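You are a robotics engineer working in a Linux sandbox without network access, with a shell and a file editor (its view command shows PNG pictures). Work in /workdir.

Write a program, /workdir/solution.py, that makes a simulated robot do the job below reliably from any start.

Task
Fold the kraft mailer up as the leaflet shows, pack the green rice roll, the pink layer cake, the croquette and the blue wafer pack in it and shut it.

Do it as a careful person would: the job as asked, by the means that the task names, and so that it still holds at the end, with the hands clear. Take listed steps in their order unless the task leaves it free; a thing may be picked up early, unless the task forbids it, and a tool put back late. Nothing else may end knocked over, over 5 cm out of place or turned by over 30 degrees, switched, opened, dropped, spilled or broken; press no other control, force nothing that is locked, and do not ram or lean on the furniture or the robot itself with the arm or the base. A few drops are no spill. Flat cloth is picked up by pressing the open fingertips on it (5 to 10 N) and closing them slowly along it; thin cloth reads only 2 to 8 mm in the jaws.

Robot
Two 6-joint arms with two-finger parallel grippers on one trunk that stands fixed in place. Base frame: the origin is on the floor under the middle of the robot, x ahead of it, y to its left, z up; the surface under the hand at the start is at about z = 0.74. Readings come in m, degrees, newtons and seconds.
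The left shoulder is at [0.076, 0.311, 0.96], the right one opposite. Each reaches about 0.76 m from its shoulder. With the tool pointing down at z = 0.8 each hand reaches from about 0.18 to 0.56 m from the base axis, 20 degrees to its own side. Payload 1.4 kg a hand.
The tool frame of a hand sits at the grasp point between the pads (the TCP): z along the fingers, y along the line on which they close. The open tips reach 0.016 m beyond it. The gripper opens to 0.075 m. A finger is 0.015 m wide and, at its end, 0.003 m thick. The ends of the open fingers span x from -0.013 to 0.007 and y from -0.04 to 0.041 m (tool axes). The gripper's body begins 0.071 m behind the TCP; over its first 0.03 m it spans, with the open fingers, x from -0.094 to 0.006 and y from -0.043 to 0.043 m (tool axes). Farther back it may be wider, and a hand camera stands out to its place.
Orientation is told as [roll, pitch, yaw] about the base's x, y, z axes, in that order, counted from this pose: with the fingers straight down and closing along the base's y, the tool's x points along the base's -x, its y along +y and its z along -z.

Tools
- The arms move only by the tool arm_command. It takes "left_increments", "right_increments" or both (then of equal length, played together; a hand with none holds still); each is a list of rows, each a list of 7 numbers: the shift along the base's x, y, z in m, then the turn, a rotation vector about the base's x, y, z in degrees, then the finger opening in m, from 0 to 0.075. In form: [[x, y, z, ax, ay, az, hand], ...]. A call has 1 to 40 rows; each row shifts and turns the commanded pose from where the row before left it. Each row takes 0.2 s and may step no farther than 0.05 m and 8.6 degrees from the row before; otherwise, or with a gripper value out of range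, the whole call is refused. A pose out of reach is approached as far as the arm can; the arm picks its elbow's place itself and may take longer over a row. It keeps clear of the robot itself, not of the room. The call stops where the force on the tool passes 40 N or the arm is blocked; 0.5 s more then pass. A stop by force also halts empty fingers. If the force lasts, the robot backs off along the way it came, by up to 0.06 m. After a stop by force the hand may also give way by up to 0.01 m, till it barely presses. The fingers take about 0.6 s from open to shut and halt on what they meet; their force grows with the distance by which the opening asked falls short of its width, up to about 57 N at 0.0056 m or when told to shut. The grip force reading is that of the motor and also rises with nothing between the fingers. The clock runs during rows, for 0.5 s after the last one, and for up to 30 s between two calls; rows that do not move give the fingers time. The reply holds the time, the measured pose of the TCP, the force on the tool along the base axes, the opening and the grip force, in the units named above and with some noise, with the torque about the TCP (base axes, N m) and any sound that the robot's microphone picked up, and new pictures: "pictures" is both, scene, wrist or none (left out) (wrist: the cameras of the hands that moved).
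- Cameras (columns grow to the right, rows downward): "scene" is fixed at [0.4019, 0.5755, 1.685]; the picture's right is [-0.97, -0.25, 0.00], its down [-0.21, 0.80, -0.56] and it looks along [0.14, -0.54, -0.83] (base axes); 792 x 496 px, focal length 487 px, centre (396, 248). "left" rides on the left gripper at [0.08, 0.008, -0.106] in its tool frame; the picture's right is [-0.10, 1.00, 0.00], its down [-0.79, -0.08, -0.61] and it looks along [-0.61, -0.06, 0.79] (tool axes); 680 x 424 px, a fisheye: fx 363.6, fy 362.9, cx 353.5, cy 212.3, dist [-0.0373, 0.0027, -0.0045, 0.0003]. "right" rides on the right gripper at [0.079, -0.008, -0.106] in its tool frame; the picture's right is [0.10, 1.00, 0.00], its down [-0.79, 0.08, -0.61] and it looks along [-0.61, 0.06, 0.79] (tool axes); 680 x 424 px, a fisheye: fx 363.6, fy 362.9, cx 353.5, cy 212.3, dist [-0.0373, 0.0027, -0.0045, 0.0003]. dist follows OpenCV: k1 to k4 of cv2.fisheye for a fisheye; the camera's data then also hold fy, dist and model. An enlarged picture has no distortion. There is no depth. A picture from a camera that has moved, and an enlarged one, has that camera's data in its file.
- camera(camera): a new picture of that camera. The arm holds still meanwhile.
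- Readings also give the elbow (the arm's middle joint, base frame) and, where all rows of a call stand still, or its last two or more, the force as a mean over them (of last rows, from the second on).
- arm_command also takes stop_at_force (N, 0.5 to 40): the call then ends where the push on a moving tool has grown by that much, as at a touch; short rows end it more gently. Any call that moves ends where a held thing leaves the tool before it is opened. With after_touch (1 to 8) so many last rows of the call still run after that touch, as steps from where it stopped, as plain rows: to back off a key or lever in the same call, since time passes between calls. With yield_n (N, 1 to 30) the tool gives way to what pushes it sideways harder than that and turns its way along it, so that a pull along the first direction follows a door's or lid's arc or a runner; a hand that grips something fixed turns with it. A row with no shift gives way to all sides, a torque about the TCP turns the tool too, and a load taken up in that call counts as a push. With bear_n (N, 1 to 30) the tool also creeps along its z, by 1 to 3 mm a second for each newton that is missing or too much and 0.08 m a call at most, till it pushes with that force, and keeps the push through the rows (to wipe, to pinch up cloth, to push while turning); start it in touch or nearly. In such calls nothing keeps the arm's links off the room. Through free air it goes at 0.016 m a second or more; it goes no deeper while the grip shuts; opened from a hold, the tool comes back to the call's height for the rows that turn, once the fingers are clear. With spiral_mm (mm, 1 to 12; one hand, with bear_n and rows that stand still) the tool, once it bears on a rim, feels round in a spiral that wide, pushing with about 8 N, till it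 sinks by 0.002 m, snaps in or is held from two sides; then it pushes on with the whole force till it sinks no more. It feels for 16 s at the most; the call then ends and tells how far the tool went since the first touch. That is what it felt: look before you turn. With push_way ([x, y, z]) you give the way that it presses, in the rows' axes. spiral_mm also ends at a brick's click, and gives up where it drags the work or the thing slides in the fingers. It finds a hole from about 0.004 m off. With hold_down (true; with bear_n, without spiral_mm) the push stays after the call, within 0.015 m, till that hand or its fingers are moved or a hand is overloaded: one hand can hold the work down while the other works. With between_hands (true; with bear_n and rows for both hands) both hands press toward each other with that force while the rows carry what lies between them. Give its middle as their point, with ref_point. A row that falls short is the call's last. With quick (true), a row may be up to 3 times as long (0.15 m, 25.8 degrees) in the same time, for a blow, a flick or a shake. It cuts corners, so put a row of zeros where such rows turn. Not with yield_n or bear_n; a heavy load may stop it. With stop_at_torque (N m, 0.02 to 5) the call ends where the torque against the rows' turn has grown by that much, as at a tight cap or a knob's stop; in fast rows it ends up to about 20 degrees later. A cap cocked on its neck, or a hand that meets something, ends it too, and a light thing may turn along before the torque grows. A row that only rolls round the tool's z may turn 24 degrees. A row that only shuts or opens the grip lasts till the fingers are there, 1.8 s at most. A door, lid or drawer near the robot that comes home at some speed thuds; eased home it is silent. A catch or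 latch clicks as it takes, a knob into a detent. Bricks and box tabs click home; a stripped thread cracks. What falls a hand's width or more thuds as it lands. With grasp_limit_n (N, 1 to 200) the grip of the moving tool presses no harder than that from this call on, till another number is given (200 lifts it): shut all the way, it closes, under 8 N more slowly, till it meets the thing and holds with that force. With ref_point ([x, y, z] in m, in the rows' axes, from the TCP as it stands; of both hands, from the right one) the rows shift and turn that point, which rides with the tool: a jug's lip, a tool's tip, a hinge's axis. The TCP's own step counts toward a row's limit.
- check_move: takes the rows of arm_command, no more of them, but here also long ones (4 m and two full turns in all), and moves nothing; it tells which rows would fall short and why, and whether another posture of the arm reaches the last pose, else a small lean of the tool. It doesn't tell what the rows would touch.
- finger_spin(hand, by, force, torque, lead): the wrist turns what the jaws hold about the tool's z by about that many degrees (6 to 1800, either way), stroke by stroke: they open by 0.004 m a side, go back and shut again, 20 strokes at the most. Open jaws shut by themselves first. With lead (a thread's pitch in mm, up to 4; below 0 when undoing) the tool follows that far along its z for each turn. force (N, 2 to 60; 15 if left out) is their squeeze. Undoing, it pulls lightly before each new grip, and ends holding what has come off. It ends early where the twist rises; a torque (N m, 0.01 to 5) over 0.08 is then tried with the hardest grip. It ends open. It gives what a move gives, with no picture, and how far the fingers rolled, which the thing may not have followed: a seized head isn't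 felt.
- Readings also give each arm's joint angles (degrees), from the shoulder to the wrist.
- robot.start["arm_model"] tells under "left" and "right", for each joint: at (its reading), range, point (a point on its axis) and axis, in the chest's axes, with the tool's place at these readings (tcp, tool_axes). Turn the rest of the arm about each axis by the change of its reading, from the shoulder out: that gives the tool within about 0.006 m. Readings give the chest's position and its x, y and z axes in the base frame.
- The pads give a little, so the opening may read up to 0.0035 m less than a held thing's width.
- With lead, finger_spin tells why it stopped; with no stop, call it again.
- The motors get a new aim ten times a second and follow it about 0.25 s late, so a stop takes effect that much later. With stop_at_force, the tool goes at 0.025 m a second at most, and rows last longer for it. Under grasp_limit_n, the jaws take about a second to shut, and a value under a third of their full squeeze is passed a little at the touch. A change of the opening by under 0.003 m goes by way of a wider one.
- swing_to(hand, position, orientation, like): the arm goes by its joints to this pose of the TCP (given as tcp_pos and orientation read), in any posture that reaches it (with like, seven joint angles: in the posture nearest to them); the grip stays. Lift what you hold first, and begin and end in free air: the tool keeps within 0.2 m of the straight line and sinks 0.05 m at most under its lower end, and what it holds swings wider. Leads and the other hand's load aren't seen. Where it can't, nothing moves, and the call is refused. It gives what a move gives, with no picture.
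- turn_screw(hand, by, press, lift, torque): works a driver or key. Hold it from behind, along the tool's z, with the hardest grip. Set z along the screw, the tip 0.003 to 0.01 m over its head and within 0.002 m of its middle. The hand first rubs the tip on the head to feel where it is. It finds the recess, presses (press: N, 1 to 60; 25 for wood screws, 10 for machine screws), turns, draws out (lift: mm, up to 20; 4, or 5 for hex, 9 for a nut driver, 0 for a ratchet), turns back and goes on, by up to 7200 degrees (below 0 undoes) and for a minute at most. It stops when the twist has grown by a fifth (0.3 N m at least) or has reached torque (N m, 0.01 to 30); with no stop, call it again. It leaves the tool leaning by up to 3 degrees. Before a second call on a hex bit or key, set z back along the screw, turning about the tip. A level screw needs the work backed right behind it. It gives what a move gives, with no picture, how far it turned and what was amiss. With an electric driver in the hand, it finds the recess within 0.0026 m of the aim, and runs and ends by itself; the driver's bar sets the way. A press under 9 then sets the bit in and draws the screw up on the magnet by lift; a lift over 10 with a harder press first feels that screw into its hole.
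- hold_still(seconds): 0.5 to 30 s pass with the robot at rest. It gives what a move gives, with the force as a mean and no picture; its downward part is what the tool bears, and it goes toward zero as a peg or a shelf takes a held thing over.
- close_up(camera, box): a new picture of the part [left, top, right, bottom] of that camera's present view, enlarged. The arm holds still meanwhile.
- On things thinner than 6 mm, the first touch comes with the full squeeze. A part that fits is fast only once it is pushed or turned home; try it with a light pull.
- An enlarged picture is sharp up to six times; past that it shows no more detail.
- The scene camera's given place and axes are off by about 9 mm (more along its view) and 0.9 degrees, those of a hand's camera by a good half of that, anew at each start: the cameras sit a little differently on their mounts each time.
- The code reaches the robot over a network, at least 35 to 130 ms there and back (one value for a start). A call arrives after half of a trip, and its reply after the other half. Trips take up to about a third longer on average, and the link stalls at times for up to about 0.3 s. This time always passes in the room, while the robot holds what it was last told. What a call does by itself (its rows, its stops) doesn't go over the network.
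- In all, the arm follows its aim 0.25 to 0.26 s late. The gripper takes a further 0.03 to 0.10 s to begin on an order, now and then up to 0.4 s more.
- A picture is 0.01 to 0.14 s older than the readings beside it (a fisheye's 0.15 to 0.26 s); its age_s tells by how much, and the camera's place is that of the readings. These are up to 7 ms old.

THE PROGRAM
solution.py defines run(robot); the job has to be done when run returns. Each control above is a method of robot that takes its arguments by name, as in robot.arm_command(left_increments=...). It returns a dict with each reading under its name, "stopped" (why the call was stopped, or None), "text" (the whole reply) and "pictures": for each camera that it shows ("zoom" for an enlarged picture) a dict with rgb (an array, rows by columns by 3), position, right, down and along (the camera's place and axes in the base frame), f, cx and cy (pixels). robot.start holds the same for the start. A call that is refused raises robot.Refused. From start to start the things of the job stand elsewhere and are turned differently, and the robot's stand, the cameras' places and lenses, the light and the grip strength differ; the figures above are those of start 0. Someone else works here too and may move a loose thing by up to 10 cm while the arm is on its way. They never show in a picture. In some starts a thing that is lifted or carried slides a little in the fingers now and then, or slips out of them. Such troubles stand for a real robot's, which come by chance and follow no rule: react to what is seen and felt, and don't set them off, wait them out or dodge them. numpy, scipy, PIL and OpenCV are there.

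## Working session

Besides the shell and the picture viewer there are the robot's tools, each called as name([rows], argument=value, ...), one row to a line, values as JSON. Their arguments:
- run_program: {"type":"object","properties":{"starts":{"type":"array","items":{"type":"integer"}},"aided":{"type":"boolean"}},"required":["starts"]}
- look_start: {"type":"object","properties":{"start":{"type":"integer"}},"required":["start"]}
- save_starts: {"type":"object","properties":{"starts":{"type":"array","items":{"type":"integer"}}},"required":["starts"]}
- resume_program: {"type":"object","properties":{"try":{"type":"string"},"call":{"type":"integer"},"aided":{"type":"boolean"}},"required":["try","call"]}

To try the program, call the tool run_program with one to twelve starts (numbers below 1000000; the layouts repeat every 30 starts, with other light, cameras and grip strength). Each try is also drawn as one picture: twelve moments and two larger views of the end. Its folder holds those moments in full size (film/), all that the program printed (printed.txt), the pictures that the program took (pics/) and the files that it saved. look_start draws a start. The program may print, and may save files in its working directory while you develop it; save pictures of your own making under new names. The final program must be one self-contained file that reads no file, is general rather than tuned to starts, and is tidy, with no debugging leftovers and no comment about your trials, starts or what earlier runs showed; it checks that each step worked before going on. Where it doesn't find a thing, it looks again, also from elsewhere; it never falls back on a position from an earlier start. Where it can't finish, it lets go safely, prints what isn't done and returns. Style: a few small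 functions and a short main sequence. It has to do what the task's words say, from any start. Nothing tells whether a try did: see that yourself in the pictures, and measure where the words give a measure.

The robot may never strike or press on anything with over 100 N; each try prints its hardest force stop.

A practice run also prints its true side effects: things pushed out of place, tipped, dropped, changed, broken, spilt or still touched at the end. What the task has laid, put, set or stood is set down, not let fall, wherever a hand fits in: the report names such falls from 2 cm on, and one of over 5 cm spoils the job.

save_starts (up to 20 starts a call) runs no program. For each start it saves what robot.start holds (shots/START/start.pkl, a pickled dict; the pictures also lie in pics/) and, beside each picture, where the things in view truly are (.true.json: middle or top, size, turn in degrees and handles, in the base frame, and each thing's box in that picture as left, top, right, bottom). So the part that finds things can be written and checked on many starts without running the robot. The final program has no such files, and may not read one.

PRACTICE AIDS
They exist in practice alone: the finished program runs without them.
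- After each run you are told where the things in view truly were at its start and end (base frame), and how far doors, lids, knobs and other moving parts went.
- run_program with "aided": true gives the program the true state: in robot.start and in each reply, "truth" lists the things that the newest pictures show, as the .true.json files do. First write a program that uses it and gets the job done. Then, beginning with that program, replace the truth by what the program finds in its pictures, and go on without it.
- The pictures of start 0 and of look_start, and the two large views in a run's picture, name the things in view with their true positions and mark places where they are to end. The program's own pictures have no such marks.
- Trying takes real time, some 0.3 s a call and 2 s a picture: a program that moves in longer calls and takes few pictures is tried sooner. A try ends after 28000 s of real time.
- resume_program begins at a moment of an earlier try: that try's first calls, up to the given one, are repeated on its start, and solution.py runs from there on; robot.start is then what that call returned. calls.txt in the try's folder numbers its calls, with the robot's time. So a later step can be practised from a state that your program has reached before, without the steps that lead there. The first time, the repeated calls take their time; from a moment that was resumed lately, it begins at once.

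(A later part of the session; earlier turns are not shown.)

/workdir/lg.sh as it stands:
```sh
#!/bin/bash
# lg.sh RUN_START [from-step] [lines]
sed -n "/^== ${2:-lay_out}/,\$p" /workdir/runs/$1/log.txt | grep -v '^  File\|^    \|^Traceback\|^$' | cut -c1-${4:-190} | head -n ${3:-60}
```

```bash
cd /workdir && cat src/f_flat.py src/g_walls.py
```

```text
# ---------------------------------------------------------------- the flat blank

def survey(rig, middle, calibrate=False):
    """Look at the flat blank from above with both hands and the scene camera."""
    rig.travel({name: (np.array([0.38, 0.5 * middle + side * 0.27, 0.97]), tool_axes(UP, side * LEFT), 0.075)
                for name, side in SIDE.items()})
    pictures = [rig.picture(camera) for camera in (*HANDS, 'scene')]
    belief = rig.belief
    for picture, hand in zip(pictures, rig.hands.values()):
        if calibrate:
            belief.calibrate_mount(picture, hand.tcp, hand.tool, hand.opening)
    belief.x[belief.CARD][:3] = find_blank(belief, pictures)
    belief.loosen(12, 3)
    belief.update(pictures)
    return pictures


def drag(rig, shift, angle, force=10.0):
    """Press on the blank with both hands, and slide and turn it under them."""
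    hub = rig.belief.card().at(*HUB, 1.6)
    shift, angle = shift / 0.72, angle / 0.72 + np.clip(angle, -6, 6)
    above, landing, slide = {}, {}, {}
    for name, side in SIDE.items():
        way = np.array([hub + s * shift + spin(UP, (s - 0.5) * angle) @ LEFT * side * 0.085
                        for s in np.linspace(0, 1, 5)])
        way = np.vstack([way, way[-1] + 0.016 * unit(way[-1] - way[-2])])
        axes = [rig.hands[name].within_reach(p, tool_axes(leaning(side * LEFT, 10), -AHEAD)) for p in way]
        above[name] = [(way[0] + UP * z, axes[0], 0.0) for z in (0.05, 0.012)]
        landing[name] = [(way[0] - UP * 0.006, None, None)]
        slide[name] = [(way[0], None, None, -force * UP)] + [
            (p, R, None, force * (0.42 * ahead - UP)) for p, R, ahead in zip(way, axes, unit(np.gradient(way, axis=0)))]
    rig.move(above, speed=0.045)
    rig.move(landing, speed=0.004)
    rig.move(slide, speed=0.015)
    rig.move({name: [(hand.pose()[0], None, None), (hand.pose()[0] + UP * 0.05, None, None)]
              for name, hand in rig.hands.items()})


def tray_edge(rig, name):
    """The y at which the tray on one hand's side begins, as told by the two snacks that lie side by side in it."""
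    a, b = (search(rig, snack)[0] for snack in SNACKS if snack.hand == name)
    along = unit(a - b)
    tray = (a + b) / 2 + np.mgrid[-0.1:0.1:21j, -0.075:0.075:16j].reshape(2, -1).T @ [along, np.cross(UP, along)]
    return SIDE[name] * np.min(SIDE[name] * tray[tray[:, 0] < 0.62, 1], initial=0.4)


def look_round(rig):
    """Find the blank, the table's edge and the room between the trays."""
    rig.belief.table_edge = table_edge(rig.belief, survey(rig, 0.0, calibrate=True))
    rig.room = tray_edge(rig, 'right'), tray_edge(rig, 'left')


def lay_out(rig):
    """Bring the blank between the trays, with its front wall towards one hand and its lid towards the other."""
    edge, (x, middle, _) = rig.belief.table_edge, rig.station(0.245, 0.38)
    side = 1 if middle + 0.03 * rig.belief.card().axes[0, 0] > 0 else -1
    rig.lid_hand, rig.front_hand = HANDS[::side]
    yaw = 90 * side - 90
    log('table', round(edge, 3), np.round(rig.room, 3).tolist(), round(middle, 3), side)  #D
    for _ in range(13):
        survey(rig, middle)
        card = rig.belief.card()
        angle = wrap(yaw - card.yaw)
        y = rig.station(0.28, 0.38)[1] if abs(angle) > 50 else middle - 0.03 * side
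        shift = np.array([max(x, edge + 0.1), y, TABLE]) - card.at(*HUB, 0)
        log('off', 1000 * shift, round(angle, 1))  #D
        if abs(angle) < 8 and np.linalg.norm(shift) < 0.02:
            return
        most = 50 if np.linalg.norm(shift) < 0.06 else 15
        drag(rig, shift * min(1.0, 0.09 / np.linalg.norm(shift)), np.clip(angle, -most, most))
    raise Failed('the blank could not be slid into place')


# ---------------------------------------------------------------- front and back wall

class Hinge:
    """Places and directions about a crease whose flap points `out` when flat and `up` when folded square."""

    def __init__(self, point, out, up=UP):
        self.point, self.out, self.up = point, out, up

    def way(self, degrees):
        return self.out * np.cos(np.radians(degrees)) + self.up * np.sin(np.radians(degrees))

    def at(self, degrees, lever, behind=0.0):
        """The place so many mm from the crease along a flap at this angle, and so many behind the flap."""
        return self.point + (lever * self.way(degrees) + behind * self.way(degrees - 90)) / 1000


def scoop(rig, name, hinge, length, angle):
    """Catch the edge of a flap that lies flat with one finger's pad, and raise the flap by an angle.

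    A try that slips off still leaves the edge a little off the table, so that the next one gets under it.
    """
    hand, gap, force = rig.hands[name], 0.066, 5.0

    def pad(point, lean, push=np.zeros(3)):
        axes = tool_axes(leaning(hinge.out, lean), np.cross(UP, hinge.out) * SIDE[name])
        return point - hinge.way(-lean) * gap / 2, axes, gap, push

    def beside(off, z, lean, forward=0.0, down=0.0):
        return pad(hinge.at(0, length + off, -z), lean, -forward * hinge.out - down * UP)

    def catch(lean):
        return [beside(off, z, lean, forward, down) for off, z, forward, down in (
            (9, 10, 0, 0), (9, 5, 0, 0), (9, 1, 0, 0), (9, -1, 0, 2), (6, -1, 2, 3), (2, -1, 4, 3), (-2, -1, force, 3),
            (-2, -1, force, 3), (0, -1, force, 2), (0, -1, force, 0))]

    rig.move({name: [beside(12, 80, 5), beside(12, 12, 5)]}, speed=0.045)
    rig.move({name: catch(4) + [beside(0, 1, 4, force), beside(0, 3, 4, force), beside(0, 3, 4), beside(12, 4, 4)]})
    for lean in (4, 4, 2, 2, 6, 6, 4, 4):
        rig.move({name: catch(lean)})
        before = hand.pose()[0] + hinge.way(-lean) * gap / 2
        rig.move({name: [beside(0, z, lean + more, force) for z, more in ((1, 0), (3, 0), (4, 5), (5, 12), (6, 18))]})
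        flown = (before - hand.pose()[0] - hinge.way(-lean - 18) * gap / 2) @ hinge.out
        log('scoop', round(1000 * flown))  #D
        if flown < 0.009:
            break
        rig.move({name: [beside(0, 12, lean)]})
    first = np.degrees(10 / length)
    rig.move({name: [pad(hinge.at(first, length), 38, -force * hinge.out)]
              + [pad(hinge.at(a, length - 15), 38, hinge.way(a + 90) * 150 / length - forward * hinge.out)
                 for a, forward in zip(np.linspace(2 * first, angle, 5), (force, 4, 2, 2, 2))]}, speed=0.02)
    rig.wait(3)
    rig.move({name: [pad(hinge.at(angle - 15, length - 15), 38), pad(hinge.at(angle - 20, length + 25), 38)]})


def sweep(rig, name, hinge, stations):
    """Push a wall round its crease with the shut fingers, through stations of angle, lever and lean."""
    path = []
    for a, b in zip(stations, stations[1:]):
        for angle, lever, lean in np.linspace(a, b, 2 + int(abs(b[0] - a[0]) / 10))[bool(path):]:
            axes = tool_axes(leaning(hinge.out, lean), np.cross(UP, hinge.out) * SIDE[name])
            push = hinge.way(angle + 90) * np.interp(angle, [20, 60, 135], [0, 130, 190]) / lever
            path.append((hinge.at(angle, lever, 3), axes, 0.0, push))
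    rig.move({name: path}, speed=0.025)


class Hold:
    """One hand's pinch on a panel, by which it bends that panel's creases and holds or moves the whole box.

    The point and the directions of the wrist and of the hand camera are given in the flat blank.
    """

    def __init__(self, rig, name, panel, point, wrist, camera, clear=70):
        self.rig, self.name, self.panel, self.clear = rig, name, panel, clear
        self.point, self.wrist, self.camera = np.r_[point, 0.0][:3], unit([*wrist, 0]), unit([*camera, 0])

    def pose(self, card, off=0.0):
        R = card.R[NAMES.index(self.panel)]
        return card.on(self.panel, *(self.point + off * self.wrist)), tool_axes(R @ self.wrist, R @ self.camera)

    def held(self):
        return self.rig.holds.get(self.name) == self.panel

    def take(self):
        """Pinch the panel, unless the hand has it already."""
        rig, name = self.rig, self.name
        if not self.held():
            rig.travel({name: (*self.pose(rig.belief.card(), self.clear), 0.04)})
            card = rig.look(name)
            tip, axes = self.pose(card)
            rig.move({name: [(*self.pose(card, self.clear), 0.04), (tip, axes, 0.04)]}, speed=0.02)
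            log('take', name, self.panel, 1000 * (rig.hands[name].pose()[0] - tip) @ axes)  #D
            if (tip - rig.hands[name].pose()[0]) @ axes[:, 2] > 0.01:
                raise Failed(f'the {name} fingers landed on an edge')
            rig.move({name: [(None, None, 0.02), (None, None, 0.01), (None, None, 0.0)]}, rest=2)
            if rig.hands[name].opening < 0.00055:
                raise Failed(f'the {name} hand missed the panel that it was to pinch')
            rig.holds[name] = self.panel
        return self

    def lead(self, end, lift=0.0, force=3.0):
        """Move the hand as its panel moves when the mailer goes over to another state."""
        belief, pose = self.rig.belief, self.rig.riding(self.name, self.panel)
        path = [(*pose(Card(state)), -force * UP) for state in np.linspace(belief.x[belief.CARD], end, 7)]
        if lift:
            tip = path[-1][0]
            path = ([(tip + UP * lift, axes, 0.0) for tip, axes, _, _ in path[:1] + path]
                    + [(tip + UP * z, None, None) for z in np.linspace(lift, 0, 5)[1:]]
                    + [(tip, None, None, -share * force * UP) for share in (0.5, 1.0)])
        self.rig.move({self.name: path[1:]}, speed=0.02, turning=6)

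    def bend(self, angles, force=3.0):
        belief = self.rig.belief
        end = belief.x.copy()
        end[[belief.index(crease) for crease in angles]] = np.radians(list(angles.values()))
        self.lead(end[belief.CARD], force=force)
        for crease, angle in angles.items():
            belief.expect(crease, angle, 3)
        belief.loosen(3, 1.5)

    def carry(self, x, y, yaw, lift=0.012):
        belief = self.rig.belief
        end = belief.x[belief.CARD].copy()
        end[:3] = x, y, end[2] + np.radians(wrap(yaw - np.degrees(end[2])))
        self.lead(end, lift)
        belief.x[belief.CARD] = end
        belief.loosen(5, 3)

    def roll(self, degrees, force=3.0):
        """Tip the box by so much about its edge on this hand's side."""
        card = self.rig.belief.card()
        (tip, axes), edge = self.rig.hands[self.name].aim, card.at(-SIDE[self.name] * 92, 0, 0)
        R = spin(card.way(0, -SIDE[self.name]), degrees)
        self.rig.move({self.name: [(edge + R @ (tip - edge), R @ axes, 0.0, -force * UP)]}, turning=4)

    def release(self):
        if self.held():
            tip, axes = self.rig.hands[self.name].aim
            self.rig.holds[self.name] = None
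            self.rig.move({self.name: [(None, None, width) for width in (0.004, 0.008, 0.014, 0.022, 0.03)]
                           + [(tip - (self.clear + 10) / 1000 * axes[:, 2], None, None)]})
            self.rig.belief.loosen(3, 1.5)


def front_hold(rig, name):
    u = -SIDE[name]
    return Hold(rig, name, 'front', (u * 59, -100), (u * 0.53, -1), (u, 0))


def flatten_front(rig, name, force):
    """With the outer finger of the hand that pinches it, press the front wall down and let it rise again.

    Returns whether the wall went nearly flat.
    """
    card, hand, gap = rig.belief.card(), rig.hands[name], 0.04
    hinge = Hinge(card.at(-SIDE[name] * 64, -58, 0.8), card.way(0, -1))
    axes = tool_axes(slanted(card, name, 29, 25), card.way(-SIDE[name], 0))
    across = axes[:, 1] * np.sign(axes[:, 1] @ card.way(0, 1)) * gap / 2

    def pad(angle, push=0.0):
        return hinge.at(angle, 51, 2) + across, axes, gap, push * hinge.way(angle + 85)

    rig.holds[name] = None
    rig.move({name: [pad(88), pad(100, 3), pad(115, 4), pad(130, 4.5), pad(145, 7), pad(155, force - 2), pad(163, force)]},
             speed=0.015)
    rig.wait(8)
    peek(rig, name)  #D
    _, ahead, higher = card.local(hand.pose()[0]) - card.local(hand.aim[0])
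    rig.move({name: [pad(145, 4), pad(130), pad(115), pad(100), pad(92), (pad(92)[0] - 0.07 * axes[:, 2], None, None)]})
    rig.belief.loosen(3, 1.5)
    if ahead < -12:
        raise Failed('the finger slid off the front wall')
    rig.belief.expect('front', 98, 6)
    for side in 'LR':
        rig.belief.expect('front ear ' + side, -40, 8)
    return higher < 5


def crease_front(rig):
    """While one hand holds the base down, the other lifts the front wall off the table."""
    card, name, holder, side = rig.belief.card(), rig.front_hand, rig.lid_hand, SIDE[rig.lid_hand]
    rig.press_on(holder, card.at(30 * side, 15, 1.6), tool_axes(leaning(card.way(0, 1), 45), card.way(-side, 0)), 20)
    card = rig.look(name)
    for _ in range(4):
        if card.angle['front'] < 25:
            scoop(rig, name, Hinge(card.at(30 * side, -58, 0.8), card.way(0, -1)), 61, 74)
            rig.belief.expect('front', 25, 12)
            card = rig.look(name, unsure=['front'])
    if card.angle['front'] < 25:
        raise Failed('the front wall could not be lifted off the table')
    rig.move({name: [(card.at(30 * side, -130, 90), None, None)]})
    rig.lift_off(holder)
    rig.belief.expect('front', card.angle['front'] - 6, 5)


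def get_under_lid(rig):
    """One hand presses the front wall down, which tips the blank up, and the other slides its fingers under the lid."""
    card, name, tipper, side = rig.belief.card(), rig.lid_hand, rig.front_hand, SIDE[rig.lid_hand]
    axes = tool_axes(leaning(card.way(0, -1), 15), card.way(-side, 0))
    rig.travel({name: (card.at(0, 330, 90), tool_axes(leaning(card.way(0, 1), 55), card.way(-side, 0)), 0.0),
                tipper: (card.at(0, -80, 90), axes, 0.0)})
    card = rig.look(*HANDS, mm=4)
    front, back = (Hinge(card.at(0, v * 58, 0.8), card.way(0, v)) for v in (-1, 1))
    under, flat = max(4, card.angle['back'] - 12), card.angle['back'] < 16
    arc = [(front.at(angle, 42, -1), None, None) for angle in np.linspace(card.angle['front'] + 20, 0, 8)]
    sweep(rig, name, back, [(under + 12, 275, 55), (under, 265, 55)])
    if flat:
        rig.move({tipper: arc + [(None, None, None, -2 * UP)]}, speed=0.02)
    peek(rig, tipper)  #D
    sweep(rig, name, back, [(under, 265, 55), (under, 205, 55)])
    if flat:
        rig.move({tipper: arc[::-1] + [(card.at(0, -70, 90), None, None)]}, speed=0.02)
        rig.belief.expect('front', 30, 5)
    return under


def raise_back(rig):
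    """While one hand holds the base down, the other bends the back wall over until it will stay upright."""
    name, holder, side = rig.lid_hand, rig.front_hand, SIDE[rig.lid_hand]
    under, card = get_under_lid(rig), rig.belief.card()
    rig.press_on(holder, card.at(0, -28, 1.6), tool_axes(leaning(card.way(0, -1), 45), card.way(-side, 0)), 20)
    rig.belief.expect('back', under + 3, 4)
    rig.belief.expect('lid', 5, 3)
    card = rig.look(*HANDS, mm=5)
    hinge = Hinge(card.at(0, 58, 0.8), card.way(0, 1))
    sweep(rig, name, hinge, [(under, 205, 55), (max(under, 55), 210, 55), (70, 170, 55), (75, 45, 50), (120, 45, 30),
                             (153, 45, 22)])
    rig.wait(15)
    peek(rig, name)  #D
    sweep(rig, name, hinge, [(153, 45, 22), (70, 45, 35), (55, 80, 45)])
    for crease, angle in (('back', 82), ('lid', 0), ('back ear L', -6), ('back ear R', -6)):
        rig.belief.expect(crease, angle, 6)
    rig.move({name: [(card.at(0, 200, 120), None, None)]}, speed=0.045)
    rig.travel({name: (card.at(-60 * side, 290, 240), tool_axes(UP, side * LEFT), 0.075)})
    rig.lift_off(holder, 0.05)
    if rig.look(*HANDS, unsure=['back']).angle['back'] < 68:
        raise Failed('the back wall did not stay up')


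def turn_round(rig):
    """Carry the mailer round by its front wall, so that this wall faces the robot."""
    name, side = rig.front_hand, SIDE[rig.lid_hand]
    x, y, bearing = rig.station(0.25, 0.42)
    yaw = bearing - 90 + 15 * side
    hold = Hold(rig, name, 'front', (40 * side, -100), (0, -1), (-side, 0)).take()
    hold.bend({'front': 88})
    rig.wait(4)
    hold.bend({'front': 78})
    hold.carry(x + 0.015, y, yaw)
    rig.look(rig.lid_hand)
    hold.bend({'front': 56})
    hold.carry(x + 0.015 + 0.2 * abs(y), y, yaw, lift=0)
    hold.release()
    rig.belief.expect('front', 50, 8)
    rig.park(name)
    if abs(wrap(rig.look(*HANDS, mm=6, unsure=['front', 'back']).yaw - yaw)) > 25:
        raise Failed('the mailer could not be turned round')


def raise_front(rig):
    """Square the mailer and bend its front wall so far that it stands upright by itself."""
    name, holder, side = rig.lid_hand, rig.front_hand, SIDE[rig.lid_hand]
    x, y, bearing = rig.station(0.25, 0.42)
    hold = front_hold(rig, name).take()
    hold.bend({'front': 90})
    hold.carry(x, y, bearing - 90)
    card = rig.look(holder, unsure=['front', 'back'])
    if not card.near(x, y, bearing - 90):
        raise Failed('the mailer could not be set square')
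    rig.press_on(holder, card.at(44 * side, 30, 1.6), tool_axes(slanted(card, holder, 30, 8), card.way(side, 0)), 16)
    for force in (15, 19, 23):
        hold.take()
        if flatten_front(rig, name, force):
            break
    rig.lift_off(holder)
    rig.park(*HANDS)
    if rig.look(*HANDS, unsure=['front']).angle['front'] < 85:
        raise Failed('the front wall did not stay up')
```

```bash
cd /workdir && ./lg.sh 118_start124 look_round 40 200; echo; ./lg.sh 118_start138 lay_out 60 200; echo; ./lg.sh 118_start134 raise_back 90 200
```

```text
== look_round 0
5 l171 r221 s251 0.69 E(509,-24,101) T-E(0,-3,-0)
== lay_out 17
table 0.212 [-0.4, 0.161] -0.084 -1
22 l201 r210 s240 0.95 E(509,-23,101) T-E(0,-4,0)
off [-81.1 -85.2   0. ] 79.1
  ! 25 stopped in row 12 (left hand): the force on the tool passed its limit at 40 N (the reading 
RETRY lay_out a hand was stopped on its way
35 l137 r214 s231 0.48>0.92 JUMP {'x': -50, 'y': -39, 'yaw': 8} E(468,-59,109) T-E(1,-4,1)
table 0.212 [-0.4, 0.161] -0.084 -1
40 l121 r210 s239 0.95 E(468,-60,109) T-E(1,-3,1)
off [-42.3 -41.    0. ] 70.7
49 l86 r183 s228 0.95 E(375,-87,162) T-E(0,-4,0)
off [16.1 85.9  0. ] 18.4
58 l170 r163 s226 0.95 E(389,23,174) T-E(-0,-4,0)
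off [-10.4 -21.4   0. ] 6.0
67 l127 r171 s216 0.95 E(371,-16,-179) T-E(-0,-4,1)
off [ 0.5 17.4  0. ] -1.4
== crease_front 67
73 l104 0.93 E(372,-14,-178) T-E(0,-4,0)
scoop 18
scoop 16
scoop 10
scoop 10
scoop 16
scoop 20
scoop 18
scoop 17
104 l114 1.00 E(375,-17,-179) T-E(-3,-1,1)
scoop 10
scoop 19
scoop 11
scoop 11
scoop 7
125 l107 1.00 E(375,-18,-179) T-E(-3,0,1) front 33/33
== raise_back 127
131 l146 r121 0.97 E(376,-18,-179) T-E(-4,0,1)
142 l68 r70 0.95 E(374,-16,-179) T-E(-1,1,0) front 25/25 back 5/3 lid 5/5
151 l33 r28 0.87 E(375,-15,-180) T-E(-2,0,1) back 17/78 lid 91/-1 tuck -28/1
== turn_round 151

== lay_out 25
table 0.16 [-0.219, 0.311] 0.026 1
30 l231 r170 s229 0.94 E(354,55,-51) T-E(1,2,0)
off [-18.5 -43.9   0. ] 51.1
39 l173 r215 s231 0.94 E(367,-33,-7) T-E(3,2,0)
off [  5.1 -26.6   0. ] 7.3
48 l162 r235 s227 0.94 E(379,-78,3) T-E(4,3,1)
off [ 3.4 17.4  0. ] -3.1
== crease_front 48
54 r187 0.95 E(380,-81,4) T-E(3,3,0)
scoop -1
63 r106 0.98 E(377,-82,4) T-E(6,4,0) front 43/43
== raise_back 65
69 l139 r147 0.93 E(378,-82,3) T-E(5,4,1)
80 l63 r95 0.88 E(374,-86,4) T-E(9,5,0) front 28/27 back 6/6 lid 6/6
89 l134 r39 0.99 E(376,-85,3) T-E(7,3,1) back 84/83 lid 0/1
== turn_round 89
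92 r93 0.54>0.83 JUMP {'y': -53, 'yaw': 11} E(373,-138,15) T-E(6,1,2) back 81/82
  MISS 92 right 0.056 [-14.  80.  40.  88.  37. -46.]
RETRY turn_round the right hand cannot reach where it is needed
  MISS 95 right 0.016 [-20.  64.  62.  88.  35. -42.]
  MISS 97 right 0.079 [-21.  65.  50.  88.  41. -49.]
101 l36 r120 s188 0.93 E(371,-144,15) T-E(8,7,2)
RETRY turn_round the right hand cannot reach where it is needed
  MISS 103 right 0.027 [-22.  66.  53.  88.  36. -45.]
  MISS 104 right 0.011 [-23.  66.  50.  88.  37. -47.]
  MISS 105 right 0.004 [-21.  63.  53.  88.  41. -51.]
110 l40 r79 s188 0.91 E(371,-144,15) T-E(8,7,2)
  MISS 110 right 0.023 [-14.  63.  54.  88.  51. -58.]
RETRY turn_round the right hand cannot reach where it is needed
120 l44 r80 s188 0.91 E(371,-143,15) T-E(8,6,2)
FAILED the right hand cannot reach where it is needed

== raise_back 119
123 l132 r144 0.98 E(394,-87,8) T-E(-6,-0,0)
134 l61 r87 0.97 E(394,-92,8) T-E(-5,0,0) front 32/31 back 5/5 lid 5/5
143 l147 r48 0.99 E(393,-90,8) T-E(-4,-2,-0) back 82/83 lid 2/-3
== turn_round 143
146 r84 0.63 E(391,-94,7) T-E(8,-25,-1)
  ! 147 stopped in row 5 (right hand): the force on the tool passed its limit at 40 N (the reading 
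RETRY turn_round a hand was stopped on its way
  MISS 150 right 0.007 [-14.  65.  55.  88.  37. -35.]
  MISS 152 right 0.021 [-13.  63.  54.  88.  41. -40.]
157 l69 r135 s205 0.94 E(401,-120,5) T-E(-2,1,1)
160 r101 0.44 E(402,-119,6) T-E(-3,-0,0)
take right front [ 1.3  1.  -0.6]
168 l129 1.00 E(433,5,-75) T-E(-3,2,1) front 77/77 back 77/78
175 l166 r173 1.00 E(434,0,-74) T-E(-2,3,-0)
== raise_front 175
178 l70 0.98 E(435,1,-74) T-E(-3,2,0) front 49/50
take left front [-0.8  0.7 -0.5]
184 r218 1.00 E(423,2,-89) T-E(-0,2,0) front 88/90
196 l217 r211 0.99 E(428,3,-91) T-E(-2,3,0) feL -44/-44 feR -44/-44
== first_ears 196
199 l136 0.99 E(428,2,-91) T-E(-2,4,0) front 97/98
take left front [ 0.8 -1.8  2.2]
204 r201 0.99 E(423,5,-91) T-E(-1,3,-0) front 90/91
210 r210 1.00 E(425,8,-90) T-E(-4,4,1) beR 101/89
216 r169 1.00 E(424,9,-91) T-E(-3,3,1) feR 94/88 beR 101/88
221 l202 r241 1.00 E(423,9,-90) T-E(-2,3,0)
== second_ears 221
224 r205 0.99 E(423,8,-90) T-E(-2,4,0) back 66/65 beR 101/89
take right front [-0.2  1.1  2.4]
229 l178 1.00 E(420,7,-91) T-E(-3,3,1) beR 101/89
235 l180 0.99 E(421,4,-92) T-E(-4,3,1) beL 101/89 beR 101/89
241 l146 1.00 E(421,4,-90) T-E(-4,4,0) feL 94/89 beL 101/89 beR 101/91
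== first_side 241
244 l116 0.99 E(422,4,-90) T-E(-5,4,0) beL 101/89 beR 101/91
take left back ear L [1.6 1.8 0.9]
251 r158 0.99 E(417,1,-91) T-E(-1,7,1) tilt1 back 92/93 beL 90/90 beR 101/91
260 r111 0.99 E(418,26,-97) T-E(-2,6,0) beL 100/90 beR 101/92 oR 90/90 tR 78/87 iR 11/11
  ! 265  right hand out of reach, approached as far as the arm can: row 1 (row 1: the arm would meet the other arm; short by 0.006 m and 1.
push 19 0
  ! 266  right hand out of reach, approached as far as the arm can: row 1 (row 1: the arm would meet the other arm; short by 0.011 m and 2.
  ! 270  right hand out of reach, approached as far as the arm can: row 1 (row 1: the arm would meet the other arm; short by 0.018 m and 3.
push 24 0
  ! 271  right hand out of reach, approached as far as the arm can: row 1 (row 1: the arm would meet the other arm; short by 0.003 m and 1.
  ! 274  left hand out of reach, approached as far as the arm can: row 1 (row 1: the arm would meet the other arm; short by 0.019 m and 3.0
  ! 275  left hand out of reach, approached as far as the arm can: row 1 (row 1: the arm would meet the other arm; short by 0.03 m and 6.0 
  ! 276  left hand out of reach, approached as far as the arm can: row 1 (row 1: the arm would meet the other arm; short by 0.02 m and 4.0 
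  ! 277  left hand out of reach, approached as far as the arm can: row 1 (row 1: the arm would meet the other arm; short by 0.011 m and 2.0
  ! 278  left hand out of reach, approached as far as the arm can: row 1 (row 1: the arm would meet the other arm; short by 0.009 m and 1.0
  ! 279  left hand out of reach, approached as far as the arm can: row 1 (row 1: the arm would meet the other arm; short by 0.026 m and 1.0
RETRY first_side a hand could not get to where it is needed
  ! 280  left hand out of reach, approached as far as the arm can: row 1 (row 1: the arm would meet the other arm; short by 0.009 m and 1.0
289 l134 r63 s109 0.83>0.85 JUMP {'front': 9, 'outer R': -40, 'top R': -36, 'inner R': 47} E(411,13,-109) T-E(-4,2,1) feR 90/92 beR 88/92 oR 52/50 tR 50/51 iR 61/58
292 l144 0.99 E(411,12,-108) T-E(-4,3,0) back 83/84 beL 91/90
take left back ear L [0.8 1.4 0.7]
298 r89 0.99 E(411,14,-109) T-E(-1,2,-0) tilt2 back 92/93
304 r68 0.94 E(412,34,-114) T-E(-1,6,-0) beL 99/90 oR 71/88 tR 50/87 iR 61/11
  ! 309 stopped in row 1 (right hand): the held thing left the tool; the commanded pose is now the 
push 19 0
push 24 0
push 28 0
push 30 0
push 30 0
339 r71 s65 0.59>0.66 JUMP {'x': 10, 'y': 25, 'outer R': 36, 'top R': 36, 'inner R': 26} E(424,61,-113) T-E(-3,4,1) back 71/91 lid -9/1 beL 98/90 iR 75/90
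RETRY first_side the tabs of the right wall did not click home
349 l150 r79 s85 0.76>0.80 JUMP {'back': -19} E(423,61,-113) T-E(-2,4,1) oR 52/86 tR 32/90 iR 75/90
352 l76 0.97 E(423,60,-113) T-E(-2,5,1) lid -9/2 beL 98/90
take left back ear L [ 0.7 -2.8  1.7]
358 r73 0.98 E(420,56,-113) T-E(-1,7,0) back 92/93 lid -9/2 beL 90/90
364 r132 0.98 E(421,65,-119) T-E(-4,6,-0) beL 96/90 oR 85/88 tR 32/87 iR 75/11
push 19 0
push 24 0
  ! 380 stopped in row 8 (right hand): the force on the tool passed its limit at 40 N (the reading 
push 28 0
push 30 0
push 30 0
396 r18 s61 0.68 E(416,93,-115) T-E(-7,8,2) back 69/90 lid -10/2
RETRY first_side the tabs of the right wall did not click home
406 l190 r84 s87 0.77>0.78 JUMP {'back': -33} E(412,97,-113) T-E(-3,4,-0) oR 52/52 tR 32/45 iR 75/57
FAILED the tabs of the right wall did not click home
```

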